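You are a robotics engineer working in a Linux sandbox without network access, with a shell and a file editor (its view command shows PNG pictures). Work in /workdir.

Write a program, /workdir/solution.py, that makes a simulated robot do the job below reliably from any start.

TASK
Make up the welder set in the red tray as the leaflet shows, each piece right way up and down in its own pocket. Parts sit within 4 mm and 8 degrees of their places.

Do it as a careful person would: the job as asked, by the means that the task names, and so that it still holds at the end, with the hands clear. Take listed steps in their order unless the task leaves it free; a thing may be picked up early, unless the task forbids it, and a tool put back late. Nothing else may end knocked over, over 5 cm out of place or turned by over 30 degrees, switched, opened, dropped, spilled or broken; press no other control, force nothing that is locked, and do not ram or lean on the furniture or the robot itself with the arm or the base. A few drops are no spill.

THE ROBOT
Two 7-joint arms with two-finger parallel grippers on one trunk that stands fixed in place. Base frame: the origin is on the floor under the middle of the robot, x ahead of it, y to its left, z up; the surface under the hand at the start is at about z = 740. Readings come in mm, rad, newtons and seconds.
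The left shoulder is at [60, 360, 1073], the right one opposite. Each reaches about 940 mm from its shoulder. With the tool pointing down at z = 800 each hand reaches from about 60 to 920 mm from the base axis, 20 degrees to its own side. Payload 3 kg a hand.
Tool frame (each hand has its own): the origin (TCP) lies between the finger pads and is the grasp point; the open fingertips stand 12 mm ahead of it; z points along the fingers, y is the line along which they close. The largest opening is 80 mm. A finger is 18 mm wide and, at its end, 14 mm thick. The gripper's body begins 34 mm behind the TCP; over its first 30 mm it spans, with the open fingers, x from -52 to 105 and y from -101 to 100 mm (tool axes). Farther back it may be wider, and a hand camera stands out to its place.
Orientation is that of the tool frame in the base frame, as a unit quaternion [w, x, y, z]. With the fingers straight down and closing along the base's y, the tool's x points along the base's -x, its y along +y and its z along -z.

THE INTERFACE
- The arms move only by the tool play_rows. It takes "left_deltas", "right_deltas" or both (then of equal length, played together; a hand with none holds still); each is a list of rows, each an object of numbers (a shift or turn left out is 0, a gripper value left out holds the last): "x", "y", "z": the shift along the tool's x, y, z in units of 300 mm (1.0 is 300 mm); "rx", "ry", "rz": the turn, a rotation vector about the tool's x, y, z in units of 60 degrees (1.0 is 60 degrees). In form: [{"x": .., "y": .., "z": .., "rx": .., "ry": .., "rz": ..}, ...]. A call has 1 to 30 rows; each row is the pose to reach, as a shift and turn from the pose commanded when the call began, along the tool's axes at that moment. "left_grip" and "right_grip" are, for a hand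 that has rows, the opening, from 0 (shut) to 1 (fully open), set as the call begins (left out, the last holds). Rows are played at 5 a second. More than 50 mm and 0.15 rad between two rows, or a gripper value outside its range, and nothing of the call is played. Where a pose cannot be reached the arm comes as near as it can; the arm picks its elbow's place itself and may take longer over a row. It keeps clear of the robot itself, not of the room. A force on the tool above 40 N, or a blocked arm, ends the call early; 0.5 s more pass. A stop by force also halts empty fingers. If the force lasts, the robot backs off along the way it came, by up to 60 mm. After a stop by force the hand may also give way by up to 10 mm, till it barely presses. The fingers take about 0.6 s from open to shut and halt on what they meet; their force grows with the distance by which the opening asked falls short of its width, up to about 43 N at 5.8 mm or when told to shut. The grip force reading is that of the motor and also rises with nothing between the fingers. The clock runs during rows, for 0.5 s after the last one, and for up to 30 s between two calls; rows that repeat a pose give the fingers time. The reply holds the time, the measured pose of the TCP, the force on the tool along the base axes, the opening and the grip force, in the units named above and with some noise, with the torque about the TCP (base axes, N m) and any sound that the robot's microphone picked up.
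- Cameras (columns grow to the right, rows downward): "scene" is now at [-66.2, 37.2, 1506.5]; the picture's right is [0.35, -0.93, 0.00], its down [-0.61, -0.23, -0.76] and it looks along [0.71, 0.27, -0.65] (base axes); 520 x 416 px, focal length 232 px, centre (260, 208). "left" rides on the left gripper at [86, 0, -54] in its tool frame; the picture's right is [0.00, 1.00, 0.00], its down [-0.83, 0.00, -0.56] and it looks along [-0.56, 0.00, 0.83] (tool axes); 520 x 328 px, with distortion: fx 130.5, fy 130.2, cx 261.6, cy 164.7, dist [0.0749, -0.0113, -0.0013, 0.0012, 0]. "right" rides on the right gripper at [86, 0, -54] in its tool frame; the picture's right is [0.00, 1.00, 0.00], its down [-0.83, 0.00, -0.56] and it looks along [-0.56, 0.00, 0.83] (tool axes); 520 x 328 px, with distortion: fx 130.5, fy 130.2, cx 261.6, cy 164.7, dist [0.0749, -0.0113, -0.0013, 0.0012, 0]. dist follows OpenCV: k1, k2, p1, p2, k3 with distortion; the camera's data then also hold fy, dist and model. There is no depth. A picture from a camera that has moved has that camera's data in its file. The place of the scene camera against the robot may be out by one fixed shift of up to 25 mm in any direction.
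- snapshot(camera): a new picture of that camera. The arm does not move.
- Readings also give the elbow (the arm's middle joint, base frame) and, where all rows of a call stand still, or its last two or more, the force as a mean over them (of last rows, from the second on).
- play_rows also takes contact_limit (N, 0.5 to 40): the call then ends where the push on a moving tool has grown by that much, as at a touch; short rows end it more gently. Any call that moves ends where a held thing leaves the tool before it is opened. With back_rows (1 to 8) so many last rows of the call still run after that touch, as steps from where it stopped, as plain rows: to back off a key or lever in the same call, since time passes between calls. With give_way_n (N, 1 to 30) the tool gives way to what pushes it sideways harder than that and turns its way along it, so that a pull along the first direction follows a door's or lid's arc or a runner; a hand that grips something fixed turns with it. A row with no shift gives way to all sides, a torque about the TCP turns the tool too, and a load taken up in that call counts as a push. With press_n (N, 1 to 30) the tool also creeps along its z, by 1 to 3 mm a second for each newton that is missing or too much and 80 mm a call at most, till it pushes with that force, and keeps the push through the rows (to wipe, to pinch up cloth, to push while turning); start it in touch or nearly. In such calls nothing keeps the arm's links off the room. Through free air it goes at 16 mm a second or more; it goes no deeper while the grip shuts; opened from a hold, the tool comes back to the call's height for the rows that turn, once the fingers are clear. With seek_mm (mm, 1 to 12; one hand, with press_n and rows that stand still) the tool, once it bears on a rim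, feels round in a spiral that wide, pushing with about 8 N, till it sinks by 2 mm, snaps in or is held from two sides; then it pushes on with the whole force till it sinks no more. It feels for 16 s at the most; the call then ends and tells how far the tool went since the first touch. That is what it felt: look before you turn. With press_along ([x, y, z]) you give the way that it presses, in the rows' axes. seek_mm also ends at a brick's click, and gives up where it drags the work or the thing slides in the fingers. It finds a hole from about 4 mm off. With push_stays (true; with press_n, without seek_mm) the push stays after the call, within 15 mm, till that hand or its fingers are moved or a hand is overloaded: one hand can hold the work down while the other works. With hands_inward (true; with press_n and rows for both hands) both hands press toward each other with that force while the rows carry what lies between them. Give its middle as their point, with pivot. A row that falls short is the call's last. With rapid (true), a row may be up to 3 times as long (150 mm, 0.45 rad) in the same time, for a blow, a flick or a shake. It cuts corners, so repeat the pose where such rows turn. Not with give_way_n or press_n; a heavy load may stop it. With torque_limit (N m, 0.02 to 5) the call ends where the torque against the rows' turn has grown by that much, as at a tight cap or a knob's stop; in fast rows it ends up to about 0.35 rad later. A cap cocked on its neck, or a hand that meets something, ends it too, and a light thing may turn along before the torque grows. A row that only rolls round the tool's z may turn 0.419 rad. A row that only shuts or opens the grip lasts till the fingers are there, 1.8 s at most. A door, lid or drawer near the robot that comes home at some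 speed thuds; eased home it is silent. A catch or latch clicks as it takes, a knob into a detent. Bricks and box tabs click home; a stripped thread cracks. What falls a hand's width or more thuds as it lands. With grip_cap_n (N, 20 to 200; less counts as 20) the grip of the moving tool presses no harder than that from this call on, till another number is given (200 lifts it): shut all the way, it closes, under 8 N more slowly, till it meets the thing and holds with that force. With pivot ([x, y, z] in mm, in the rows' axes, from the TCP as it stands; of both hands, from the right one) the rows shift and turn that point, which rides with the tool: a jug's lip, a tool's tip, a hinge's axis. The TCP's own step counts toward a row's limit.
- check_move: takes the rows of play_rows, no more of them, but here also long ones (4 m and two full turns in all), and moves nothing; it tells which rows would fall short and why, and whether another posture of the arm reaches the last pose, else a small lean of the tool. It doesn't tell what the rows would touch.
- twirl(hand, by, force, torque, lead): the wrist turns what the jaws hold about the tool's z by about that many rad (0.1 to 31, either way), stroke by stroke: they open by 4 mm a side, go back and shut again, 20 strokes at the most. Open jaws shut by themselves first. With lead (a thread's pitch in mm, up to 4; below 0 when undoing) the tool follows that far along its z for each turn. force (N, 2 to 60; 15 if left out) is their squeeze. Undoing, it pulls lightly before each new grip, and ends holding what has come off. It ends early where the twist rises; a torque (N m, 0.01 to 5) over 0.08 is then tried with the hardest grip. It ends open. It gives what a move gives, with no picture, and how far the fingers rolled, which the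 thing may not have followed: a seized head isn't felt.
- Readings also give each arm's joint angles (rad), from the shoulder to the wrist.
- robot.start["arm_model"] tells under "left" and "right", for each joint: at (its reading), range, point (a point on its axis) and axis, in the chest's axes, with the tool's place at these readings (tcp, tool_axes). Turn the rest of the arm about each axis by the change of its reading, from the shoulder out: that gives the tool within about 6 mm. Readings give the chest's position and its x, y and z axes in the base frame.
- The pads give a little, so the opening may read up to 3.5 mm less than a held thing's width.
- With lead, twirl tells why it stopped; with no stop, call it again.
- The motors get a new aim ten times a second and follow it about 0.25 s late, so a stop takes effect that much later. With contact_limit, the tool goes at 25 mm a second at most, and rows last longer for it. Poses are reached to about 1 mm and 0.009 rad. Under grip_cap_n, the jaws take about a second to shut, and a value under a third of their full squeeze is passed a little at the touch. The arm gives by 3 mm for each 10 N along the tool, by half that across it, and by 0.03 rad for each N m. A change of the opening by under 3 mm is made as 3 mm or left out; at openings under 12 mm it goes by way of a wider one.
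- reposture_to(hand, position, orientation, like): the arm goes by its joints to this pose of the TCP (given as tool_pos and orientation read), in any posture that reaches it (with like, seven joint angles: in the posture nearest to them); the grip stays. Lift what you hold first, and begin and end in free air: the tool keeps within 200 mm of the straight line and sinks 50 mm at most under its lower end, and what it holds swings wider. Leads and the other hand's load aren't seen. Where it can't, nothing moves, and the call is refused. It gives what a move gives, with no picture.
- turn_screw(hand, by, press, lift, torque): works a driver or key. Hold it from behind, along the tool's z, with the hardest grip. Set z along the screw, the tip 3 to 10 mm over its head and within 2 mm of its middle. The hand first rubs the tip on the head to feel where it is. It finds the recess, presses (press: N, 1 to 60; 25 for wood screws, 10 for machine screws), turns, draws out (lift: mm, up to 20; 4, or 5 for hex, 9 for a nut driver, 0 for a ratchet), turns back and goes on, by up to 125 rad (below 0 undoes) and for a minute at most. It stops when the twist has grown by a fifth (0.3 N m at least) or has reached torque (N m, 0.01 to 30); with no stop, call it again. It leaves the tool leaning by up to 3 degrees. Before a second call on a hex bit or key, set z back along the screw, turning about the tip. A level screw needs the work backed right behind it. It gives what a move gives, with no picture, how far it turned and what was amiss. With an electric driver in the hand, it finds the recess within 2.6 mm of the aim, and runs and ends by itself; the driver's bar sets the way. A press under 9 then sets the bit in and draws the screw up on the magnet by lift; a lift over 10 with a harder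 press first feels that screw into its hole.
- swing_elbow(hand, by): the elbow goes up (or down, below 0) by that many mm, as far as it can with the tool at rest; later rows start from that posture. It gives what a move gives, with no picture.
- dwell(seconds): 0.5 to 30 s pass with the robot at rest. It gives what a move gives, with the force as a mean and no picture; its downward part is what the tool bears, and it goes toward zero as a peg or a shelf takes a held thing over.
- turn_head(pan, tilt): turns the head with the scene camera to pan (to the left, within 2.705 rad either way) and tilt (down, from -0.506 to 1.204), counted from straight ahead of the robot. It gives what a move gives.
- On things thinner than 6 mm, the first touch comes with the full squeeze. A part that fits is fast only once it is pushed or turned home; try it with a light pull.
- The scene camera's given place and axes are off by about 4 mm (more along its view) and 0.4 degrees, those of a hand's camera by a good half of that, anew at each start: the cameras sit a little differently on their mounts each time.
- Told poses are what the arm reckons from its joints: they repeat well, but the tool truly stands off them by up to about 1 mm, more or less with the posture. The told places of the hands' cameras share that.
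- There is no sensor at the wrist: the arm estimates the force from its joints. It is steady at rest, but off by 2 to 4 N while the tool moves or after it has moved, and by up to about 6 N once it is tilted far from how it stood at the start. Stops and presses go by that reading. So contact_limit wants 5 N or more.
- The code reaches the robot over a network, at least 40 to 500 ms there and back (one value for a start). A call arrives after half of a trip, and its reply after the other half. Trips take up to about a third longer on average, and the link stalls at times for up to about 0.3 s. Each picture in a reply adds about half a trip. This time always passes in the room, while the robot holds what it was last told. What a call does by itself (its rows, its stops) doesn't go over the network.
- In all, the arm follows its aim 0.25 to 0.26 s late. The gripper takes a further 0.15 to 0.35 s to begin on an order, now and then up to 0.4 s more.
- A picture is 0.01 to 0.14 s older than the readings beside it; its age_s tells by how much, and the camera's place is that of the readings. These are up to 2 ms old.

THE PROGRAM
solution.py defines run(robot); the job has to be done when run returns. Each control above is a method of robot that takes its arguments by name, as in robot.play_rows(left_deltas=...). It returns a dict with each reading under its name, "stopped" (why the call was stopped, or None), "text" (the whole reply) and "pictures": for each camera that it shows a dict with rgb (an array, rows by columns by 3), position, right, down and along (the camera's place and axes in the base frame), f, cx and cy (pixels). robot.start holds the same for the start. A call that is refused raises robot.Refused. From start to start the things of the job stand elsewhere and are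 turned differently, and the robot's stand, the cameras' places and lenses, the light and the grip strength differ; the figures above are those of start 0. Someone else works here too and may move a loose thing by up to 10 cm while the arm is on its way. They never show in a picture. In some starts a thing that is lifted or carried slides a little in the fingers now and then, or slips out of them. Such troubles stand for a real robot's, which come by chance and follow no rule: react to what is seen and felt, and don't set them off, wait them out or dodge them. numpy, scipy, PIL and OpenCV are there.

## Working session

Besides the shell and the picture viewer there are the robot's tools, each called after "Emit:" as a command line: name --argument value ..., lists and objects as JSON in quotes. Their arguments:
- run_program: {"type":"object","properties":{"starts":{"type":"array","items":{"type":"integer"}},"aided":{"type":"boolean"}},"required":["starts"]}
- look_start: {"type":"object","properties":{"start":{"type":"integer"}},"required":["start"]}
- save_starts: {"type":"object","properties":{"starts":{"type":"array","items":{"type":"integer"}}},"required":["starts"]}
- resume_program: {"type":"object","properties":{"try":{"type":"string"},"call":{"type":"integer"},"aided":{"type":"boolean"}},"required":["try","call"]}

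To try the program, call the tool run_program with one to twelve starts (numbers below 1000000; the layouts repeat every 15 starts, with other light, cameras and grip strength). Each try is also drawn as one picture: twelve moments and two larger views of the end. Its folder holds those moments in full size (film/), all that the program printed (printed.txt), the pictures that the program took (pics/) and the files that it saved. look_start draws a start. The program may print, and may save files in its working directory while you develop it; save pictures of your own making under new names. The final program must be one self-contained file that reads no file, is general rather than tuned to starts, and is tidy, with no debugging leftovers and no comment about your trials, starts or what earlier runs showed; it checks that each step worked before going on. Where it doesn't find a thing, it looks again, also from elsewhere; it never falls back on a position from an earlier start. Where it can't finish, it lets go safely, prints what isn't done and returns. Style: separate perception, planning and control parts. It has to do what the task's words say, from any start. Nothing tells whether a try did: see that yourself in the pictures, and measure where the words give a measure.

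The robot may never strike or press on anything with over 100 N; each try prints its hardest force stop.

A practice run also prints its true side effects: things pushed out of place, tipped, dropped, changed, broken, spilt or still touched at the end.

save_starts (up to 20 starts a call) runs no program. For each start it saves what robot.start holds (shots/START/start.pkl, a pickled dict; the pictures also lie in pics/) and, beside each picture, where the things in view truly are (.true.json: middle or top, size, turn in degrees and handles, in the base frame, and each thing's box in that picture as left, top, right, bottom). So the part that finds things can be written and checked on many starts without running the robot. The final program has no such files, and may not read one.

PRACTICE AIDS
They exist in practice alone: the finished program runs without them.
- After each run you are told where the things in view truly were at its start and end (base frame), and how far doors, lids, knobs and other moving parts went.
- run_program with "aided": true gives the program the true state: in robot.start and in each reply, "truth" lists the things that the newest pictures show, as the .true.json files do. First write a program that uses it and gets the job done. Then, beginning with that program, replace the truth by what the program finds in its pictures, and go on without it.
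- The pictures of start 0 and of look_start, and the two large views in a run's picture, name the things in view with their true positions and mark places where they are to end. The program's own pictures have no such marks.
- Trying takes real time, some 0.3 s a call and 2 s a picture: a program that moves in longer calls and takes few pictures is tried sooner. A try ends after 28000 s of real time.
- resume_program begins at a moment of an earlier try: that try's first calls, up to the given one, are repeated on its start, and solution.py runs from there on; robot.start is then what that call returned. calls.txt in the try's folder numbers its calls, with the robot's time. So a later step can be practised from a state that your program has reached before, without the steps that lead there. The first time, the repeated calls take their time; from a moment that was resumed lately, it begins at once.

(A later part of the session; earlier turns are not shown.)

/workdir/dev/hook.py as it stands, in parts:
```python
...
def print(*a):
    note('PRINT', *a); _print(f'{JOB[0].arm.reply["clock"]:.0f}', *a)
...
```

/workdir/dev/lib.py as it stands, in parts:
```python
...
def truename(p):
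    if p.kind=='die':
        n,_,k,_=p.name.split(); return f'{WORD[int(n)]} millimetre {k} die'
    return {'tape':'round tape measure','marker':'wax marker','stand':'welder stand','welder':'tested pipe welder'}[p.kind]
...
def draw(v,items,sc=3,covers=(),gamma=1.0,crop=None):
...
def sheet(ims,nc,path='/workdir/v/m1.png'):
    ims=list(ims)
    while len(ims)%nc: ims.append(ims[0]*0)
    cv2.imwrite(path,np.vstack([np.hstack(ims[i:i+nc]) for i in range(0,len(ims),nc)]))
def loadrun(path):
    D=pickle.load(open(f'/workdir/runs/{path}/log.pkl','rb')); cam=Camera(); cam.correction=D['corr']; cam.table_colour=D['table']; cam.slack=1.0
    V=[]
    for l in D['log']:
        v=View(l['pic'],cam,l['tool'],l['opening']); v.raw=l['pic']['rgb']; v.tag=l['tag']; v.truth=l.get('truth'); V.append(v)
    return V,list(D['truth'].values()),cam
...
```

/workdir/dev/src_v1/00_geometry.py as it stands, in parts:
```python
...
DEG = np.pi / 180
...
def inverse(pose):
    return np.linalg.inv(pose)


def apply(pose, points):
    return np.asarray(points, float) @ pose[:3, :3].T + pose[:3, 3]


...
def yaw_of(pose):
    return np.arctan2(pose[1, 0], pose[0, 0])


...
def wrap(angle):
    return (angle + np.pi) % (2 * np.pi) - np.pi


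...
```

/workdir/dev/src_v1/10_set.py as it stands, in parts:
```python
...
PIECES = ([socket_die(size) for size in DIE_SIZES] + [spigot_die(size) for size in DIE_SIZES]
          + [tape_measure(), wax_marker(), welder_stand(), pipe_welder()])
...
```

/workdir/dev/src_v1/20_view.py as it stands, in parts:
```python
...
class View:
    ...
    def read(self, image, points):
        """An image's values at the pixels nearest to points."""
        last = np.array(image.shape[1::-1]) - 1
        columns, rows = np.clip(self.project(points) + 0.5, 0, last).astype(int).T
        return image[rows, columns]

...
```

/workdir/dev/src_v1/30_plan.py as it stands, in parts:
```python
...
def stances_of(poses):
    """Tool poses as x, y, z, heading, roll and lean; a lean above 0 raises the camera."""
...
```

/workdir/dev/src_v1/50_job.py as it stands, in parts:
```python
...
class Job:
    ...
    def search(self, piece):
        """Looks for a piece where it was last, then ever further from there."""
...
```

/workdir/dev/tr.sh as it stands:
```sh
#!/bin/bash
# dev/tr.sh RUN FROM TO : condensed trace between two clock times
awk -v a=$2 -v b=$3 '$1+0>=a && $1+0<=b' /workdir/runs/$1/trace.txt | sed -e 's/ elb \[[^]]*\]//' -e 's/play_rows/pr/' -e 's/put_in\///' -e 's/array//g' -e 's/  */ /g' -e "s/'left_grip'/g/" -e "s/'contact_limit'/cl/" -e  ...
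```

```bash
cd /workdir; cat > dev/events.py <<'EOF'
"""things that moved between looks while not being the held piece; in-hand drift of the held piece"""
from lib import *
for d in sorted(glob.glob('/workdir/runs/%s_start*'%sys.argv[1]),key=lambda s:int(s.split('start')[-1])):
    D=pickle.load(open(d+'/log.pkl','rb')); last={}; base=None; print('==',d.split('/')[-1])
    for n,l in enumerate(D['log']):
        cur=truename(PIECES[l['piece']]) if l['piece'] is not None else None
        for t in l['truth'] or []:
            nm=t['name']
            if 'spacer' in nm: continue
            c=np.array(t['centre'])
            if nm in last:
                pn,p=last[nm]; mv=np.linalg.norm(c-p['centre']); 
                handled=nm==cur and (l['held'] is not None or D['log'][pn]['held'] is not None or D['log'][pn]['tag'].endswith('take') or l['tag'].endswith('take'))
                if mv>3.1 and not handled: print(f"  {l['clock']:.0f} look {pn}->{n} {l['tag']} [cur {cur}] MOVED {nm} {c-p['centre']} yaw {p['yaw']}->{t['yaw']} tilt {t['tilt']}")
            last[nm]=(n,t)
            if nm==cur:
                loc=apply(inverse(l['tool']),c); yaw=wrap(t['yaw']*DEG-stances_of(l['tool'])[3])/DEG
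                if l['tag'].endswith('take'): base=(loc,yaw,t['tilt'],stances_of(l['tool'])[5]/DEG)
                elif l['held'] is not None and base is not None:
                    dd=loc-base[0]
                    if np.abs(dd).max()>1.7 or t['tilt']>2: print(f"  {l['clock']:.0f} look {n} {l['tag']} SLIDE {nm} {dd} dyaw {yaw-base[1]:.0f} tilt {base[2]}->{t['tilt']} lean {base[3]:.0f} open {l['opening']}")
EOF
cd dev; OMP_NUM_THREADS=1 python3 events.py '01[23]' | sed 's/ millimetre//g' | cut -c1-190
```

```text
== 012_start0
== 013_start1
== 013_start2
  27 look 3->3 survey [cur None] MOVED cartridge heater [  0. -48.   0.] yaw -90.0->-90.0 tilt 0
  82 look 3->10 put_in/take/check_piece [cur twenty socket die] MOVED cartridge heater [ 0. 48.  0.] yaw -90.0->-90.0 tilt 0
  106 look 14->15 put_in/take/check_piece [cur twenty-five socket die] MOVED thirty-two socket die [-46. -26.   0.] yaw -74.0->-75.0 tilt 0
  237 look 39->39 put_in/take/check_piece [cur twenty-five spigot die] MOVED cartridge heater [  0. -48.   0.] yaw -90.0->-90.0 tilt 0
  242 look 39->40 put_in/take [cur twenty-five spigot die] MOVED cartridge heater [ 0. 48.  0.] yaw -90.0->-90.0 tilt 0
  242 look 40->40 put_in/take [cur twenty-five spigot die] MOVED cartridge heater [  0. -48.   0.] yaw -90.0->-90.0 tilt 0
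  262 look 40->44 put_in/take/check_piece [cur thirty-two spigot die] MOVED cartridge heater [ 0. 48.  0.] yaw -90.0->-90.0 tilt 0
== 012_start3
== 012_start4
  100 look 9->10 put_in/take/check_piece [cur twenty socket die] MOVED twenty-five spigot die [20. 93.  0.] yaw 166.0->165.0 tilt 0
  498 look 71 put_in/insert/line_up SLIDE tested pipe welder [-2.03 -0.8  -0.26] dyaw 1 tilt 0->0 lean 0 open 58.3
== 013_start5
== 013_start6
== 013_start7
  296 look 44->45 put_in/take/check_piece [cur thirty-two spigot die] MOVED thirty-two spigot die [53. 42.  0.] yaw 21.0->18.0 tilt 0
== 013_start8
== 013_start9
== 013_start10
  91 look 9->10 put_in/take/check_piece [cur twenty socket die] MOVED twenty-five spigot die [34. 78.  0.] yaw 74.0->69.0 tilt 0
== 013_start11
  191 look 23->24 put_in/insert [cur thirty-two socket die] MOVED moulded set tray [-3. -2.  0.] yaw -93.0->-93.0 tilt 0
  191 look 23->24 put_in/insert [cur thirty-two socket die] MOVED twenty socket die [-3. -1.  0.] yaw 108.0->108.0 tilt 0
  191 look 23->24 put_in/insert [cur thirty-two socket die] MOVED twenty-five socket die [-3. -2.  0.] yaw 26.0->26.0 tilt 0
== 013_start12
  250 look 37 put_in/insert/line_up SLIDE twenty-five spigot die [-0.25  0.86  4.7 ] dyaw 0 tilt 0->0 lean 0 open 23.6
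  252 look 38 put_in/insert/line_up SLIDE twenty-five spigot die [-0.49  1.01  4.  ] dyaw 0 tilt 0->0 lean 0 open 23.6
== 013_start13
== 013_start14
  84 look 9->10 put_in/take/check_piece [cur twenty socket die] MOVED moulded set tray [-10.  65.   0.] yaw -91.0->-91.0 tilt 0
  306 look 33->34 put_in/set_down [cur twenty socket die] MOVED moulded set tray [5. 0. 0.] yaw -90.0->-90.0 tilt 0
  657 look 84->84 put_in/take/check_piece [cur thirty-two socket die] MOVED cartridge heater [  0. -48.   0.] yaw -90.0->-90.0 tilt 0
  662 look 84->85 put_in/take [cur thirty-two socket die] MOVED cartridge heater [ 0. 48.  0.] yaw -90.0->-90.0 tilt 0
  662 look 85->85 put_in/take [cur thirty-two socket die] MOVED cartridge heater [  0. -48.   0.] yaw -90.0->-90.0 tilt 0
  669 look 85->86 put_in/search/look_around [cur thirty-two socket die] MOVED cartridge heater [ 0. 48.  0.] yaw -90.0->-90.0 tilt 0
  669 look 86->86 put_in/search/look_around [cur thirty-two socket die] MOVED cartridge heater [  0. -48.   0.] yaw -90.0->-90.0 tilt 0
  677 look 86->87 put_in/search/look_around [cur thirty-two socket die] MOVED cartridge heater [ 0. 48.  0.] yaw -90.0->-90.0 tilt 0
  677 look 87->87 put_in/search/look_around [cur thirty-two socket die] MOVED cartridge heater [  0. -48.   0.] yaw -90.0->-90.0 tilt 0
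  684 look 87->88 put_in/search/look_around [cur thirty-two socket die] MOVED cartridge heater [ 0. 48.  0.] yaw -90.0->-90.0 tilt 0
  684 look 88->88 put_in/search/look_around [cur thirty-two socket die] MOVED cartridge heater [  0. -48.   0.] yaw -90.0->-90.0 tilt 0
  699 look 88->89 put_in/take/check_piece [cur thirty-two socket die] MOVED cartridge heater [ 0. 48.  0.] yaw -90.0->-90.0 tilt 0
  699 look 89->89 put_in/take/check_piece [cur thirty-two socket die] MOVED cartridge heater [  0. -48.   0.] yaw -90.0->-90.0 tilt 0
  705 look 89->90 put_in/take [cur thirty-two socket die] MOVED cartridge heater [ 0. 48.  0.] yaw -90.0->-90.0 tilt 0
  705 look 90->90 put_in/take [cur thirty-two socket die] MOVED cartridge heater [  0. -48.   0.] yaw -90.0->-90.0 tilt 0
  752 look 90->99 put_in/take/check_piece [cur twenty spigot die] MOVED cartridge heater [ 0. 48.  0.] yaw -90.0->-90.0 tilt 0
```

```bash
cd /workdir; for d in runs/01[23]_*; do grep -B2 -A0 "held thing left" $d/trace.txt | grep -v "fit " | sed -e 's/ elb \[[^]]*\]//' -e 's/play_rows/pr/' -e 's/put_in\///' -e 's/array//g' -e 's/  */ /g' -e 's/; the comm.*//' -e "s|^|${d#runs/01?_start} |"| cut -c1-170; done; echo; dev/tr.sh 013_start14 585 612 180
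```

```text
3  222.0 look 31 take ([770.0, 7.0, 755.0], 81.0, 0, 'in tool', ([ 0.2, 0.1, 11.3]))
3  222.0 pr 4 {} [767.6 7.1 829.4] [-171.2 -0. 9.9] F [1.5, -1.4, -0.3] o 0.0 stopped in row 4 (left hand): the held thing left the tool
3 --
3  306.1 look 42 insert/line_up ([520.0, 455.0, 805.0], -79.0, 0, 'in tool', ([-0.5, 0.4, 10.7]))
3  306.1 pr 2 {} [520.7 454.9 797.8] [-8.9 -0.1 0.1] F [0.6, -2.4, 0.8] o 0.0 stopped in row 2 (left hand): the held thing left the tool
12  419.3 pr 4 {} [607.2 786.8 820. ] [8.8 0.1 0.1] F [-0.2, 0.5, -1.4] o 50.9 
12  421.5 pr 16 {} [617.2 717.7 820.1] [ 9.4 0.3 -0. ] F [0.0, -0.4, 0.6] o 33.1 stopped in row 5 (left hand): the held thing left the tool
14  595.2 PRINT 25 mm socket die: the tray is not where it was.
14  595.2 pr 11 {} [436.1 562.8 806.3] [-30. -0.1 -0.3] F [1.6, 0.6, 1.2] o 25.4 stopped in row 8 (left hand): the held thing left the tool
14 --
14  661.8 look 85 take ([809.0, 56.0, 756.0], 10.0, 0, 'in tool', ([-2.5, 0.5, 10.3]))
14  661.8 pr 4 {} [808.9 56.7 820. ] [-166.9 -0. 15. ] F [3.3, 1.2, 0.0] o 25.8 stopped in row 4 (left hand): the held thing left the tool
14 --
14  812.1 pr 3 {} [632.6 24.5 805.5] [-12.5 0. 0. ] F [0.6, 1.0, -2.6] o 31.4 
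14  813.7 pr 23 {} [601.4 91. 805.8] [-12.5 -0.1 -0.2] F [1.7, 0.6, -0.5] o 0.0 stopped in row 6 (left hand): the held thing left the tool
14 --
14  852.0 pr 3 {} [619.8 50.9 805.8] [-8.7 0.1 -0.1] F [0.3, 1.0, -2.2] o 31.2 
14  853.6 pr 22 {} [574.7 148.2 805.9] [-10. -0.1 0.1] F [1.8, 0.0, 0.1] o 0.0 stopped in row 7 (left hand): the held thing left the tool
14 --
14  915.0 pr 3 {} [734.6 96. 804.1] [15.4 -0.2 0.1] F [3.3, -0.1, -1.8] o 39.4 
14  916.6 pr 21 {} [544.7 282.3 805.2] [15.4 -0.2 -0.1] F [2.2, -1.9, 1.6] o 29.4 stopped in row 13 (left hand): the held thing left the tool
7  145.6 look 21 take ([715.0, -11.0, 756.0], 125.0, 0, 'in tool', ([-1.2, -0.2, 10.7]))
7  145.6 pr 3 {} [713.8 -10.8 806.1] [11.9 -0. -0.1] F [0.8, 1.3, 1.6] o 33.5 stopped in row 3 (left hand): the held thing left the tool
7 --
7  491.1 look 78 take ([711.0, 772.0, 768.0], -101.0, 0, 'in tool', ([-13.4, -33.5, 13. ]))
7  491.1 pr 4 {} [705.2 807.3 848.2] [-11.5 -0.3 -0.1] F [1.0, -0.1, 1.4] o 20.7 stopped in row 4 (left hand): the held thing left the tool
8  116.5 pr 4 {} [573.1 88.3 816. ] [-43.3 0. -0.1] F [1.2, -0.7, -2.4] o 35.8 
8  118.7 pr 20 {} [620. 499.6 816.5] [-41.4 0.2 -0.2] F [0.3, -3.1, -0.8] o 24.8 stopped in row 20 (left hand): the held thing left the tool
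8 --
8  269.0 look 41 take ([853.0, 113.0, 756.0], 129.0, 0, 'in tool', ([-1. , 0.6, 10.4]))
8  269.0 pr 4 {} [850.3 113.1 829.5] [-171.7 0.1 20.1] F [-0.3, 0.6, -2.4] o 0.0 stopped in row 4 (left hand): the held thing left the tool

 585.8 look 73 take/check_piece ([389.0, 600.0, 755.0], -75.0, 0, 'in tool', ([ 0.7, -0.3, 46.9]))
 585.8 fit refit ['25 mm socket die'] 0.76 107 [0.7 0. 0. ] [ 0. 0. -0.]
 585.8 pr 2 {} [389.7 600. 802. ] [-30. -0.1 -0.1] F [0.6, -0.5, 0.1] o 59.6 
 587.0 pr 8 {cl: 8} [389.8 600.5 766.8] [-30. -0.1 -0.1] F [2.4, 1.2, 2.3] o 59.6 
 589.1 pr 1 {g: 0.0} [389.7 600.5 766.7] [-30. -0.1 -0.1] F [2.5, 1.2, 2.2] o 35.6 
 590.8 look 74 take ([389.0, 600.0, 755.0], -75.0, 0, 'in tool', ([ 0.4, -0.8, 11.7]))
 590.8 fit refit ['25 mm socket die'] 0.63 96 [ 0. -0.1 -0. ] [ 0. -0. -0.]
 590.8 pr 3 {} [390.4 600.8 806. ] [-30. -0.2 -0.1] F [3.8, 1.2, 0.9] o 35.6 
 592.4 pr 11 {} [550.4 469.5 805.6] [-30.4 -0.1 -0. ] F [0.6, 1.1, -1.3] o 35.6 
 595.2 look 75 insert/line_up ([550.0, 469.0, 794.0], -75.0, 0, 'in tool', ([ 0.1, -0.6, 11.6]))
 595.2 fit refit_tray [] 0.08 732 [-1.7 -1.8 0. ] [-0. 0. -1.3]
 595.2 PRINT 25 mm socket die: the tray is not where it was.
 595.2 pr 11 {} [436.1 562.8 806.3] [-30. -0.1 -0.3] F [1.6, 0.6, 1.2] o 25.4 stopped in row 8 (left hand): the held thing left the tool; the commanded pose is now the measured one
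 597.6 dwell 0 {'seconds': 0.5} [435.9 562.9 806.4] [-30. -0.1 -0.1] F [1.8, 0.7, 1.2] o 0.0 
 598.6 PRINT 25 mm socket die: it slipped out of the fingers.
 598.6 pr 2 {} [435.8 563. 829.2] [-30. -0.1 -0.1] F [2.0, 0.2, -0.2] o 0.0 
 599.6 pr 23 {g: 1.0} [436.7 562.2 870. ] [-136.7 0. 0.1] F [1.1, 1.8, -1.4] o 80.0 
 605.2 look 76 search/look_around ([496.0, 512.0, 779.0], -77.0, 0, 'in tool', ([ 8.5, 77.1, 91.1]))
 605.2 pr 25 {g: 1.0} [436.2 562.7 870.1] [-21.9 0.1 0. ] F [1.6, 0.5, 0.6] o 80.0 
 611.3 look 77 search/look_around ([496.0, 512.0, 779.0], -77.0, 0, 'in tool', ([-74.4, -24.9, 91. ]))
 611.3 pr 25 {g: 1.0} [436.5 562.1 870.2] [93.1 -0.2 -0.1] F [0.8, 0.8, -1.1] o 80.0 
```

```bash
cd /workdir; dev/tr.sh 013_start1 238 256 200; echo; dev/tr.sh 012_start4 138 162 200; echo; dev/tr.sh 013_start11 178 192 200
```

```text
 239.1 pr 3 {} [539.5 399.3 818.9] [-133.2 0.1 -0. ] F [-0.4, -1.5, -1.5] o 41.4 
 240.3 look 44 insert ([539.0, 400.0, 771.0], 169.0, 0, 'in tool', ([ 0.2, -0.9, 47.9]))
 240.3 fit refit_tray [] 0.86 380 [-0.1 -0.5 0. ] [-0. -0. -0.]
 240.3 fit is_seated ['32 mm spigot die'] 0.90 53 [-0. 0. -1.2] [ 0.6 -1.8 -0. ]
 240.3 fit is_seated ['32 mm spigot die'] 0.30 64 [-0. 0. 0.8] [-0.3 -1.4 -0. ]
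 240.3 ===== 40 mm spigot die
 240.3 PLAN 40 mm spigot die 8.7+3.1 True [ 877.7 108.9 763.9 -154.5 0. 35. ] drop 1.5 open 62
 240.3 pr 2 {g: 0.775} [539.5 399.2 821.9] [-133.2 0.1 -0. ] F [-0.9, -1.6, -1.9] o 62.5 
 242.6 pr 15 {g: 0.775} [818.3 109.4 821.7] [-154.6 -0.1 34.9] F [1.0, 0.6, -0.3] o 62.5 
 246.2 pr 4 {g: 0.775} [877.7 108.7 822.4] [-154.6 -0.1 34.9] F [-0.9, 0.1, -1.0] o 62.5 
 247.6 pr 2 {g: 0.775} [877.8 108.8 808.8] [-154.6 -0.1 34.9] F [0.8, -1.0, -1.8] o 62.5 
 248.5 look 45 take/check_piece ([879.0, 110.0, 759.0], -114.0, 0, 'in tool', ([-27.1, -0.5, 41.8]))
 248.5 fit refit ['40 mm spigot die'] 0.82 87 [-0.5 0.9 0. ] [-0. 0. -0.]
 248.5 pr 2 {} [877.4 109.8 809.2] [-154.6 -0.1 34.9] F [0.2, -0.3, -1.7] o 62.5 
 249.6 pr 9 {cl: 8} [876.9 109.9 763.5] [-154.6 -0.1 34.9] F [0.8, -0.4, -1.1] o 62.5 
 252.0 pr 1 {g: 0.0} [877. 109.9 763.6] [-154.6 -0.1 34.9] F [1.1, -0.6, -0.8] o 44.8 
 253.7 look 46 take ([878.0, 111.0, 759.0], -112.0, 0, 'in tool', ([-1.5, -0.6, 4.6]))
 253.7 fit refit ['40 mm spigot die'] 0.45 97 [-0.8 0.4 0. ] [-0. -0. -0.]
 253.7 pr 1 {g: 0.775} [877. 109.9 763.6] [-154.6 -0.1 34.9] F [0.9, -0.4, -0.9] o 61.4 
 255.2 PRINT 40 mm spigot die: the fingers did not shut on it as they should.
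 255.2 pr 4 {} [877.5 110.2 829.3] [-154.6 0. 34.9] F [-0.6, -0.3, -0.9] o 61.4 

 139.9 pr 1 {g: 0.0} [805.8 93.3 765.7] [-150.6 -0.1 9.7] F [1.0, -0.2, 1.0] o 30.6 
 141.9 look 15 take ([806.0, 93.0, 754.0], 45.0, 0, 'in tool', ([-2. , 0.4, 11.5]))
 141.9 fit refit ['20 mm socket die'] 0.74 77 [ 0.1 -0.4 0. ] [ 0. -0. -0.]
 141.9 pr 3 {} [805.7 93.5 804.9] [-150.6 -0.1 9.7] F [-0.1, 0.2, 0.3] o 30.6 
 144.2 pr 5 {} [756. 43.5 805.4] [-150.6 -0.1 9.7] F [0.9, 0.8, 0.5] o 30.6 
 146.1 pr 23 {} [599.8 495.2 804.9] [-129.9 -0. 9.7] F [0.8, -0.7, 0.2] o 30.6 
 151.6 look 16 insert/line_up ([601.0, 495.0, 793.0], 66.0, 0, 'in tool', ([-1.4, 1. , 11.8]))
 151.6 fit refit_tray [] 0.77 340 [ 0.1 -0.2 0. ] [ 0. -0. 0.1]
 151.6 pr 2 {} [599.8 495. 795.7] [-129.9 -0. 9.7] F [0.4, 0.8, 1.7] o 30.6 
 153.4 look 17 insert/line_up ([600.0, 495.0, 784.0], 66.0, 0, 'in tool', ([-1.9, 0.2, 11.6]))
 153.4 fit refit_tray [] 0.75 331 [ 0. -0. 0.] [-0. -0. 0.]
 153.4 pr 2 {} [599.2 495. 792.9] [-130. -0. 9.8] F [0.0, 0.8, 3.2] o 30.6 
 155.2 pr 7 {cl: 6} [599.3 494.9 777.8] [-129.9 0.1 10. ] F [0.4, -0.7, 6.0] o 30.6 
 157.6 pr 1 {g: 0.5075000000000001} [599.2 494.9 777.6] [-129.9 -0. 9.7] F [-0.9, -0.3, 4.5] o 40.7 stopped in row 1 (left hand): the force on the tool passed its limit at 40 N (the readings are from 
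 159.0 pr 3 {} [599.3 494.8 812. ] [-129.9 0.2 9.8] F [0.1, -0.1, -0.6] o 40.7 
 160.4 look 18 insert ([600.0, 495.0, 766.0], 66.0, 0, 'in tool', ([-7.2, 0.3, 45.4]))
 160.4 fit refit_tray [] 0.76 339 [-0. 0.4 0. ] [-0. -0. -0.]
 160.4 fit is_seated ['20 mm socket die'] 0.82 60 [ 0. -0. -1.2] [ 2.5 -1.1 -0. ]
 160.4 fit is_seated ['20 mm socket die'] 0.82 60 [ 0. -0. -7.1] [ 2.4 -1. -0. ]
 160.4 ===== 25 mm socket die
 160.4 PLAN 25 mm socket die 0.0+0.1 True [402.4 58.8 766. -54.2 0. 0. ] drop 0.0 open 59
 160.4 pr 2 {g: 0.7375} [599.4 495. 814.7] [-129.9 0.2 9.8] F [-0.3, -0.9, -0.4] o 58.7 

 178.8 dwell 0 {'seconds': 0.5} [602.2 364.4 788.1] [-138.4 -0.2 15.1] F [-1.2, -2.3, -0.5] o 42.6 
 180.2 pr 3 {'press_n': 10, 'seek_mm': 4, 'press_along': [-0.2580802549133548, 0.0038077007348345585, 0.9661159782546667]} [597.4 363.8 778.2] [-137.6 -0.2 15.5] F [0.3, -1.1, -0.1] o 42.6 stopped in 
 186.6 dwell 0 {'seconds': 0.5} [597.7 363.8 778.2] [-137.6 -0. 15.5] F [0.1, -1.0, 0.2] o 42.6 
 187.9 pr 1 {g: 0.6575} [597.7 363.8 778.2] [-137.6 -0. 15.5] F [0.2, -1.0, 0.3] o 52.5 
 189.2 pr 3 {} [597.1 364. 816.7] [-137.6 -0. 15.5] F [-0.8, -0.6, -0.1] o 52.5 
 190.7 look 24 insert ([598.0, 364.0, 768.0], 177.0, 0, 'in tool', ([-12.4, 0.6, 47.1]))
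 190.7 fit refit_tray [] 0.85 609 [-3.4 -1.5 -0. ] [ 0. -0. -0.]
 190.7 fit is_seated ['32 mm socket die'] 0.84 94 [ 0. -0. -0.8] [ 0.2 -0.3 0. ]
 190.7 fit is_seated ['32 mm socket die'] 0.37 101 [-0. -0. -0.9] [-0.9 1. -0. ]
 190.7 ===== 40 mm socket die
 190.7 PLAN 40 mm socket die 0.0+0.2 True [ 533.4 -42. 766.3 -118.2 -0. -0. ] drop 0.0 open 74
 190.7 pr 2 {g: 0.925} [597.4 363.8 819.5] [-137.6 -0. 15.5] F [-1.3, 0.2, 0.9] o 74.5 
```

```bash
cd /workdir; cat > dev/seeks.py <<'EOF'
import sys,glob,re
for d in sorted(glob.glob('/workdir/runs/%s_start*'%sys.argv[1]),key=lambda s:int(s.split('start')[-1])):
    L=open(d+'/trace.txt').read().split('\n'); plan=''
    for i,l in enumerate(L):
        if 'PLAN' in l: plan=re.sub(' +',' ',l)
        if 'seek_mm' in l:
            p=[x for x in L[:i] if 'contact_limit' in x][-1]
            a=re.search(r'\} \[([^]]*)\]',p).group(1).split(); b=re.search(r'\} \[([^]]*)\]',l).group(1).split()
            print(d.split('start')[-1],plan[:120],'| moved',[round(float(y)-float(x),1) for x,y in zip(a,b)],l.split('hand): ')[-1][:70] if 'hand): ' in l else '')
EOF
python3 dev/seeks.py '01[23]' | sed -e 's/ True//' -e 's/open [0-9.]*//'
```

```text
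2  437.8 PLAN pipe welder 2.0+1.1 [529. 772.5 780.7 78.9 0. 0. ] drop 0.0  | moved [-1.1, -4.5, -5.7] it sank and bears again, or is held from two sides; the commanded pose
2  437.8 PLAN pipe welder 2.0+1.1 [529. 772.5 780.7 78.9 0. 0. ] drop 0.0  | moved [-2.3, -3.8, -11.3] it sank and bears again, or is held from two sides; the commanded pose
3  507.4 PLAN pipe welder 2.3+0.6 [584.8 617.1 781.3 89.7 0. 0. ] drop 0.0  | moved [4.3, 0.7, -6.6] it sank and bears again, or is held from two sides; the commanded pose
3  507.4 PLAN pipe welder 2.3+0.6 [584.8 617.1 781.3 89.7 0. 0. ] drop 0.0  | moved [2.0, 0.8, -12.6] it sank and bears again, or is held from two sides; the commanded pose
8  503.9 PLAN pipe welder 2.3+0.7 [612.2 653.8 782.2 91.6 0. 0. ] drop 0.0  | moved [0.0, 1.7, -11.1] it sank and bears again, or is held from two sides; the commanded pose
11  149.6 PLAN 32 mm socket die 2.4+1.6 [ 779.8 -11.4 766.1 -180.9 -0. 15. ] drop 0.7  | moved [-4.7, -0.7, -9.5] it sank and bears again, or is held from two sides; the commanded pose
12  228.6 PLAN 25 mm spigot die 0.0+0.2 [693.2 1.1 765.7 6.3 0. 0. ] drop 0.0  | moved [1.5, 0.0, 0.1] it sank and bears again, or is held from two sides; the commanded pose
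12  228.6 PLAN 25 mm spigot die 0.0+0.2 [693.2 1.1 765.7 6.3 0. 0. ] drop 0.0  | moved [-0.3, 0.6, -0.5] it sank and bears again, or is held from two sides; the commanded pose
12  228.6 PLAN 25 mm spigot die 0.0+0.2 [693.2 1.1 765.7 6.3 0. 0. ] drop 0.0  | moved [-2.0, -0.9, 0.2] it sank and bears again, or is held from two sides; the commanded pose
12  228.6 PLAN 25 mm spigot die 0.0+0.2 [693.2 1.1 765.7 6.3 0. 0. ] drop 0.0  | moved [1.6, -0.6, -0.1] it sank and bears again, or is held from two sides; the commanded pose
12  228.6 PLAN 25 mm spigot die 0.0+0.2 [693.2 1.1 765.7 6.3 0. 0. ] drop 0.0  | moved [-1.2, 0.6, -9.8] it sank and bears again, or is held from two sides; the commanded pose
12  594.4 PLAN pipe welder 2.4+0.7 [565.3 625.2 781.2 91.3 0. 0. ] drop 0.0  | moved [-1.1, 0.3, -14.0] it sank and bears again, or is held from two sides; the commanded pose
```

```bash
cd /workdir; ls -l --time-style=full-iso solution.py runs/01[23]_*/trace.txt | awk '{print $7,$9}' | cut -c1-8,19-; du -sh runs; df -h . | tail -1; dev/tr.sh 013_start2 455 500 200
```

```text
18:37:20 runs/012_start0/trace.txt
18:41:27 runs/012_start3/trace.txt
18:37:19 runs/012_start4/trace.txt
19:21:15 runs/013_start1/trace.txt
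19:10:20 runs/013_start10/trace.txt
19:10:26 runs/013_start11/trace.txt
19:16:12 runs/013_start12/trace.txt
19:05:05 runs/013_start13/trace.txt
19:31:40 runs/013_start14/trace.txt
19:11:04 runs/013_start2/trace.txt
19:07:50 runs/013_start5/trace.txt
19:07:54 runs/013_start6/trace.txt
19:08:37 runs/013_start7/trace.txt
19:09:22 runs/013_start8/trace.txt
19:05:05 runs/013_start9/trace.txt
18:15:17 solution.py
1.4G	runs
/dev/vda        252G  2.9G   79G   4% /
 459.0 pr 22 {} [528.3 461.9 845. ] [-76.9 0.3 0.2] F [-1.0, 1.2, -3.8] o 58.3 
 464.1 swing_elbow 0 {'hand': 'left', 'by': 300} [528.5 461.4 845.2] [-76.9 0.3 0.2] F [0.4, 1.0, -3.5] o 58.3 
 465.4 look 77 insert/line_up ([498.0, 443.0, 833.0], -167.0, 0, 'in tool', ([-11.1, -33.9, 12. ]))
 465.4 fit refit_tray [] 0.72 230 [-0.2 -0.5 -0. ] [-0. 0. -0.1]
 465.4 pr 3 {} [527.1 461.2 810.1] [-76.8 0.1 0.1] F [-0.2, -0.2, -4.0] o 58.3 
 466.8 look 78 insert/line_up ([497.0, 442.0, 798.0], -167.0, 0, 'in tool', ([-11.8, -33.7, 12. ]))
 466.8 fit refit_tray [] 0.45 150 [0. 0.5 0. ] [0. 0. 0.1]
 466.8 pr 2 {} [527.8 461.8 808.1] [-76.8 0.1 0.2] F [0.3, 0.3, -5.2] o 58.3 
 468.0 pr 9 {cl: 6} [527.9 462.5 804.4] [-76.8 0.1 0.1] F [0.4, 0.6, -5.7] o 58.3 stopped in row 4 TOUCH; the commanded pose now lies on the row's line, as far along as the tool got
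 469.4 dwell 0 {'seconds': 0.5} [528.1 462.5 804.5] [-76.8 0.1 0.1] F [0.3, 0.6, -5.8] o 58.3 
 470.4 pr 3 {'press_n': 10, 'seek_mm': 4, 'press_along': [-0.0012417059753361357, -0.0015675359274703476, 0.9999980004966944]} [526.8 458. 798.7] [-76.8 0.3 0.5] F [0.0, 0.9, -4.7] o 58.3 stopped in r
 478.2 dwell 0 {'seconds': 0.5} [527. 458. 798.5] [-76.8 0.3 0.5] F [0.5, 0.0, -4.5] o 58.3 
 479.2 pr 2 {} [527.1 458. 804.7] [-76.8 0.3 0.5] F [0.2, -0.3, -3.8] o 58.3 
 480.2 pr 2 {} [527.4 462.4 807.8] [-76.8 0.3 0.1] F [1.0, -0.1, -5.0] o 58.3 
 481.2 pr 9 {cl: 6} [527.5 462. 800.1] [-76.8 0.3 0.1] F [0.5, -0.3, -5.2] o 58.3 stopped in row 6 TOUCH; the commanded pose now lies on the row's line, as far along as the tool got
 482.9 dwell 0 {'seconds': 0.5} [527.4 462.3 799.9] [-76.9 0.5 -0.2] F [2.1, -2.8, -4.7] o 58.3 
 484.0 pr 3 {'press_n': 10, 'seek_mm': 4, 'press_along': [-0.0009156600877080483, -0.0043762994775849995, 0.9999900047347905]} [525.2 458.2 788.8] [-76.3 -0.7 -3.5] F [0.5, 0.5, -1.9] o 58.3 stopped i
 497.9 dwell 0 {'seconds': 0.5} [525.2 458.2 788.8] [-76.4 -0.7 -3.5] F [-0.2, 0.0, -2.5] o 58.3 
 499.0 pr 1 {g: 0.85375} [525.3 458.3 788.9] [-76.4 -0.7 -3.5] F [1.4, 0.1, -0.3] o 68.2 
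```

```bash
cd /workdir/dev; cat > helderr.py <<'EOF'
from lib import *
import collections
E=collections.defaultdict(list)
for d in sorted(glob.glob('/workdir/runs/%s_start*'%sys.argv[1]),key=lambda s:int(s.split('start')[-1])):
    D=pickle.load(open(d+'/log.pkl','rb')); L=D['log']
    for n,l in enumerate(L):
        if not l['tag'].endswith('take') or n+1>=len(L) or L[n+1]['held'] is None or 'insert' not in L[n+1]['tag']: continue
        p=PIECES[l['piece']]; held=L[n+1]['held']; es=[]; ys=[]; es2=[]
        for m in L[n:n+3]:
            t=[t for t in m['truth'] or [] if t['name']==truename(p)]
            if t and (m is l or m['held'] is not None):
                q=m['tool']@held; e=q[:2,3]-t[0]['centre'][:2]
                es.append(inverse(m['tool'])[:2,:2]@e); ys.append(wrap(2*(yaw_of(q)-t[0]['yaw']*DEG))/2/DEG)
        # estimate from the hover fit alone
        q=l['loose'].get(l['piece']); t=[t for t in L[n-1]['truth'] if t['name']==truename(p)]
        e2=inverse(l['tool'])[:2,:2]@(q[:2,3]-t[0]['centre'][:2]) if t and q is not None else [0,0]
        E[p.kind if p.kind!='die' else p.name.split()[2]].append(np.r_[np.mean(es,0),np.mean(ys) if p.shape.period else 0,e2,int(d.split('start')[-1]),stances_of(l['tool'])[5]/DEG])
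for k,v in E.items():
    v=np.array(v); print(k,len(v),'mean',v[:,:5].mean(0),'sd',v[:,:5].std(0))
    for r in v:
        if k=='welder' or abs(r[:2]).max()>1.4: print('     ',r)
EOF
OMP_NUM_THREADS=1 python3 helderr.py '01[23]'; grep -h "fit refit \['pipe" ../runs/01[23]*/trace.txt | cut -c8- | sed 's/  */ /g' | head -20
```

```text
socket 67 mean [-0.01  0.04  0.    0.02  0.04] sd [0.61 0.61 0.   0.73 0.62]
      [-1.51  0.04  0.   -1.67 -0.32 10.   -0.11]
      [ 1.57 -0.35  0.    1.09 -0.5  10.   35.06]
      [-0.14  1.44  0.   -0.43  0.09 14.    0.08]
spigot 61 mean [-0.51  0.02  0.   -0.4  -0.03] sd [0.77 0.54 0.   0.77 0.58]
      [-1.46  0.63  0.   -0.77  0.15  2.   -0.25]
      [-1.88 -0.15  0.   -1.26 -0.08  5.    0.15]
      [-2.11 -0.28  0.   -1.34 -0.77  6.    0.22]
      [-1.91  0.46  0.   -1.23  0.23  9.   -0.23]
      [-2.33  0.21  0.   -2.16 -0.23 10.    0.03]
      [-2.16 -0.14  0.   -2.09  0.02 10.   -0.05]
      [-2.01  0.25  0.   -1.99  0.62 14.   -0.22]
tape 15 mean [-0.08  0.12  0.   -0.02  0.08] sd [0.59 0.42 0.   0.75 0.43]
marker 15 mean [-0.24 -0.02  0.07 -0.29 -0.15] sd [0.76 0.43 0.34 0.54 0.54]
      [ -1.82  -0.61  -0.2   -0.2   -0.49   0.   -14.95]
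stand 15 mean [-0.27 -0.05  0.13  0.02  0.35] sd [0.46 0.45 0.19 0.58 0.61]
welder 15 mean [-0.41 -0.22 -0.06 -0.39 -0.34] sd [0.54 0.68 0.18 0.57 0.68]
      [-0.62  0.08  0.1   0.21  0.21  0.    0.  ]
      [-0.55  0.07 -0.14 -0.82 -0.42  1.    0.24]
      [-1.24 -0.32 -0.21 -1.14  0.01  2.    0.09]
      [-0.39 -0.01 -0.12 -0.51  0.71  3.    0.24]
      [ 0.2  -0.41 -0.09 -0.92 -0.55  4.    0.08]
      [-1.4  -0.46  0.16 -0.65 -0.82  5.    0.24]
      [-0.35 -1.52 -0.25 -1.11 -1.33  6.    0.16]
      [-0.29 -0.96  0.18 -0.15 -1.54  7.    0.  ]
      [-0.39  0.27 -0.34 -0.17  0.82  8.   -0.  ]
      [-0.61 -0.53  0.37 -0.1  -0.36  9.   -0.08]
      [-0.73 -0.81 -0.12 -1.28 -1.35 10.   -0.  ]
      [ 0.37  0.37 -0.22  0.19  0.05 11.   -0.08]
      [-0.01  1.04 -0.05  0.48 -0.18 12.   -0.  ]
      [ 0.7  -1.   -0.07  0.5  -0.23 13.    0.  ]
      [-0.78  0.87 -0.01 -0.45 -0.11 14.   -0.08]
 fit refit ['pipe welder'] 0.80 256 [0.5 1.2 0. ] [ 0. -0. 0.]
 fit refit ['pipe welder'] 0.72 239 [-0.2 -0.2 -0. ] [-0. -0. -0.2]
 fit refit ['pipe welder'] 0.76 255 [0.4 0.6 0. ] [-0. -0. 0.3]
 fit refit ['pipe welder'] 0.71 241 [-0.4 -0.1 -0. ] [-0. -0. -0.3]
 fit refit ['pipe welder'] 0.69 246 [0.1 0.8 0. ] [0. 0. 0.1]
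 fit refit ['pipe welder'] 0.67 237 [0.2 0. 0. ] [ 0. 0. -0.2]
 fit refit ['pipe welder'] 0.79 263 [-0.5 0.5 0. ] [-0. -0. 0.1]
 fit refit ['pipe welder'] 0.66 240 [-0.2 -0.1 -0. ] [-0. -0. -0.1]
 fit refit ['pipe welder'] 0.76 257 [0.1 1. 0. ] [-0. -0. 0.1]
 fit refit ['pipe welder'] 0.67 240 [ 0.2 -0.2 0. ] [-0. -0. -0.1]
 fit refit ['pipe welder'] 0.75 252 [-0.8 -0.4 0. ] [-0. -0. 0.3]
 fit refit ['pipe welder'] 0.59 215 [ 0.8 -0.1 -0. ] [ 0. 0. -0.1]
 fit refit ['pipe welder'] 0.74 266 [ 0.2 0.6 -0. ] [-0. -0. 0.2]
 fit refit ['pipe welder'] 0.65 244 [-0.6 -0.2 -0. ] [-0. -0. -0.3]
 fit refit ['pipe welder'] 0.80 252 [0.5 0.7 0. ] [-0. -0. 0.1]
 fit refit ['pipe welder'] 0.68 230 [-0.3 -0.1 0. ] [-0. -0. -0.2]
 fit refit ['pipe welder'] 0.73 243 [-0.4 -0.8 0. ] [-0. -0. 0.5]
 fit refit ['pipe welder'] 0.57 215 [ 1.2 -0.2 0. ] [ 0. 0. -0.3]
 fit refit ['pipe welder'] 0.80 264 [0.4 0.4 0. ] [-0. -0. 0.2]
 fit refit ['pipe welder'] 0.73 239 [ 0.2 -0.4 -0. ] [-0. -0. -0.4]
```

```bash
cd /workdir/dev; cat > seats.py <<'EOF'
from lib import *
import collections
E=collections.defaultdict(list); W=[]
for d in sorted(glob.glob('/workdir/runs/%s_start*'%sys.argv[1]),key=lambda s:int(s.split('start')[-1])):
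    D=pickle.load(open(d+'/log.pkl','rb')); L=D['log']; T=D['truth']; tr=L[-1]['tray'].copy(); est=tr[:2,3].copy()
    tr[:2,3]=T['moulded set tray']['centre'][:2]
    for p in PIECES:
        t=T[truename(p)]; E[p.name].append(np.r_[apply(inverse(tr),t['centre'])[:2]-p.pocket,t['centre'][2]-740-(24-p.depth)-t['size'][2]/2, wrap(2*(t['yaw']*DEG-yaw_of(tr)))/2/DEG if p.shape.period else 0,t['tilt']])
    l=[l for l in L if l['piece']==11 and 'line_up' in l['tag']][-1]; t=[t for t in l['truth'] if 'pipe welder' in t['name']][0]
    print(d.split('start')[-1],'tray est-true',est-tr[:2,3],'z',round(tr[2,3],1),'at welder lineup: tray est-true (tray axes)',tr[:2,:2].T@(l['tray'][:2,3]-[q for q in l['truth'] if 'tray' in q['name']][0]['centre'][:2]),'welder est-true',tr[:2,:2].T@((l['tool']@l['held'])[:2,3]-t['centre'][:2]),'seat',E['pipe welder'][-1])
for k,v in E.items(): print(k,np.mean(v,0),np.std(v,0))
EOF
OMP_NUM_THREADS=1 python3 seats.py '01[23]'
```

```text
0 tray est-true [-0.37 -0.5 ] z 739.9 at welder lineup: tray est-true (tray axes) [ 0.73 -0.94] welder est-true [-0.54  0.43] seat [ 1.36 -0.13  0.   -0.03  0.  ]
1 tray est-true [0.94 0.77] z 738.7 at welder lineup: tray est-true (tray axes) [-0.55  0.57] welder est-true [-0.26  0.57] seat [-0.72 -0.07  0.    0.08  0.  ]
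2 tray est-true [0.82 0.27] z 739.2 at welder lineup: tray est-true (tray axes) [ 0.02 -0.49] welder est-true [0.5  1.12] seat [0.24 1.1  0.   1.6  0.  ]
3 tray est-true [-1.27  0.26] z 739.8 at welder lineup: tray est-true (tray axes) [-0.24 -1.18] welder est-true [0.63 0.48] seat [-1.57  1.3   0.    0.17  0.  ]
4 tray est-true [ 0.71 -0.4 ] z 739.0 at welder lineup: tray est-true (tray axes) [0.27 0.67] welder est-true [ 0.54 -0.48] seat [ 0.07  0.91  0.   -0.18  0.  ]
5 tray est-true [0.35 0.27] z 739.8 at welder lineup: tray est-true (tray axes) [-0.19  0.55] welder est-true [-0.12  1.39] seat [-0.12  0.2   0.   -0.36  0.  ]
6 tray est-true [-0.03 -0.15] z 738.0 at welder lineup: tray est-true (tray axes) [-0.25 -0.2 ] welder est-true [1.4  0.44] seat [-0.6  -0.91  0.   -0.04  0.  ]
7 tray est-true [-0.78 -0.38] z 739.6 at welder lineup: tray est-true (tray axes) [0.99 0.41] welder est-true [ 0.94 -0.09] seat [-0.11  0.74  0.   -0.19  0.  ]
8 tray est-true [-1.68  0.17] z 740.7 at welder lineup: tray est-true (tray axes) [-0.35 -1.48] welder est-true [-0.34  0.66] seat [-0.24 -1.02  0.   -0.42  0.  ]
9 tray est-true [0.48 0.37] z 739.6 at welder lineup: tray est-true (tray axes) [-0.29  0.34] welder est-true [0.14 0.75] seat [-1.47 -0.1   0.    0.72  0.  ]
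10 tray est-true [1.42 0.21] z 738.6 at welder lineup: tray est-true (tray axes) [-0.09  1.03] welder est-true [-0.02  0.99] seat [-0.82  0.97  0.   -0.02  0.  ]
11 tray est-true [0.48 0.91] z 739.3 at welder lineup: tray est-true (tray axes) [-0.97  0.58] welder est-true [-0.61 -0.6 ] seat [-0.25  1.03  0.    0.39  0.  ]
12 tray est-true [-0.08 -0.27] z 739.7 at welder lineup: tray est-true (tray axes) [ 0.49 -0.37] welder est-true [-1.4  -0.24] seat [ 1.16 -0.91  0.    0.09  0.  ]
13 tray est-true [ 0.01 -0.66] z 739.8 at welder lineup: tray est-true (tray axes) [0.85 0.04] welder est-true [ 0.89 -1.09] seat [-0.12  0.03  0.    0.56  0.  ]
14 tray est-true [0.94 0.41] z 739.6 at welder lineup: tray est-true (tray axes) [-0.89  0.96] welder est-true [-1.74  0.99] seat [ 0.72 -0.11  0.   -0.41  0.  ]
20 mm socket die [-0.24 -0.31  0.    0.    0.  ] [0.51 0.5  0.   0.   0.  ]
25 mm socket die [-0.24 -0.17  0.    0.    0.  ] [0.44 0.51 0.   0.   0.  ]
32 mm socket die [ 0.11 -0.1  -0.5   0.    0.  ] [0.5  0.51 0.   0.   0.  ]
40 mm socket die [-0.05 -0.23  0.    0.    0.  ] [0.69 0.64 0.   0.   0.  ]
20 mm spigot die [-0.39 -0.25  0.    0.    0.  ] [0.65 0.48 0.   0.   0.  ]
25 mm spigot die [-0.11 -0.21  0.    0.    0.  ] [0.54 0.72 0.   0.   0.  ]
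32 mm spigot die [-0.26 -0.37 -0.5   0.    0.  ] [0.51 0.65 0.   0.   0.  ]
40 mm spigot die [-0.11 -0.55  0.    0.    0.  ] [0.49 0.41 0.   0.   0.  ]
tape measure [0.03 0.26 0.   0.   0.  ] [0.66 0.63 0.   0.   0.  ]
wax marker [-0.19 -0.16  1.   -0.2   0.27] [0.62 0.65 0.   0.23 1.  ]
welder stand [-0.08 -0.19  0.   -0.13  0.  ] [0.59 0.65 0.   0.24 0.  ]
pipe welder [-0.17  0.2   0.    0.13  0.  ] [0.81 0.75 0.   0.51 0.  ]
```

```bash
cd /workdir/dev; cat > slips.py <<'EOF'
import sys,glob,re
for d in sorted(glob.glob('/workdir/runs/%s_start*'%sys.argv[1]),key=lambda s:int(s.split('start')[-1])):
    L=open(d+'/trace.txt').read().split('\n'); cur=''
    for i,l in enumerate(L):
        if '=====' in l: cur=l.split('===== ')[1]
        if 'slipped out' in l:
            p=[x for x in L[:i] if 'play_rows' in x][-1]; at=re.search(r'\} (\[[^]]*\])',p).group(1)
            nx=[x for x in L[i:] if ' look ' in x and '([' in x]; f=[x for x in L[i:] if 'FOUND' in x or 'PLAN' in x or '=====' in x][:3]
            print(d.split('start')[-1],l.split()[0],cur,'at',at,'->',re.search(r'\((\[.*), .in tool',nx[0]).group(1) if nx else '', '|',' | '.join(re.sub(' +',' ',x.replace('array','').split(': ')[-1] if 'FOUND' in x else x[8:].replace(cur,'')[:24]) for x in f[:2]))
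EOF
python3 slips.py '01[23]' | cut -c1-210
```

```text
3 225.6 20 mm spigot die at [767.6   7.1 829.4] -> [771.0, 7.0, 755.0], 92.0, 0 | (([769.8, 7.9, 739.8]), 0)} | PLAN 1.5+1.2 True [ 769
3 309.7 25 mm spigot die at [520.7 454.9 797.8] -> [521.0, 454.0, 770.0], -72.0, 0 |  329.3 FOUND {} | ===== 32 mm spigot die
7 148.5 32 mm socket die at [713.8 -10.8 806.1] -> [715.0, -10.0, 756.0], 124.0, 0 | (([714.4, -10.2, 739.6]), 0)} | PLAN 0.0+0.2 True [714.
7 494.5 pipe welder at [705.2 807.3 848.2] -> [703.0, 780.0, 768.0], -108.0, 0 | (([702.8, 778.6, 739.6]), 0)} | PLAN 4.1+0.5 True [701.
8 124.3 25 mm socket die at [620.  499.6 816.5] -> [617.0, 465.0, 779.0], 122.0, 0 | (([616.1, 465.4, 765. ]), 0)} | PLAN 0.0+0.2 True [616.
8 272.8 25 mm spigot die at [850.3 113.1 829.5] -> [860.0, 119.0, 756.0], 127.0, 0 | (([858.4, 119.9, 740.7]), 0)} | PLAN 4.4+2.4 True [ 856
12 424.3 tape measure at [617.2 717.7 820.1] -> [608.0, 753.0, 751.0], 37.0, 0 | (([607.4, 752.8, 739.7]), 0)} | PLAN 0.0+0.3 True [607.
14 598.6 25 mm socket die at [436.1 562.8 806.3] -> [496.0, 512.0, 779.0], -77.0, 0 | (([496.7, 513.2, 764.2]), 0)} | PLAN 0.0+0.2 True [496.
14 664.7 32 mm socket die at [808.9  56.7 820. ] -> [812.0, 48.0, 756.0], 8.0, 0 | (([812.8, 49. , 739.6]), 0)} | PLAN 3.2+1.5 True [ 811
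14 816.4 32 mm spigot die at [601.4  91.  805.8] -> [618.0, 50.0, 757.0], 74.0, 0 | (([619.7, 51. , 739.6]), 0)} | PLAN 0.0+0.2 True [619.
14 856.8 32 mm spigot die at [574.7 148.2 805.9] -> [598.0, 93.0, 757.0], 73.0, 0 | (([599.1, 93.7, 739.6]), 0)} | PLAN 0.0+0.2 True [ 599
14 920.6 40 mm spigot die at [544.7 282.3 805.2] -> [605.0, 222.0, 759.0], -86.0, 0 | (([606.1, 222.1, 739.6]), 0)} | PLAN 0.0+0.2 True [606.
```

```bash
cd /workdir/dev
cat > inhand.py <<'EOF'
from lib import *
ims=[]
for run,looks in (('013_start12',(36,37,38)),('013_start9',None),('013_start5',None)):
    V,T,cam=loadrun(run); D=pickle.load(open(f'/workdir/runs/{run}/log.pkl','rb'))['log']
    if looks is None:
        pc={'013_start9':4,'013_start5':10}[run]
        n=[i for i,l in enumerate(D) if l['piece']==pc and l['tag'].endswith('line_up')][0]; looks=(n-1,n,n+1)
    held=D[looks[1]]['held']; p=PIECES[D[looks[1]]['piece']]
    for n in looks:
        v=V[n]; po=v.tool@held
        ims.append(draw(v,[(p.shape,po)],4,gamma=.6,crop=(apply(po,p.middle),100,80)))
sheet(ims,3)
EOF
OMP_NUM_THREADS=1 python3 inhand.py
```

```text
(no output)
```

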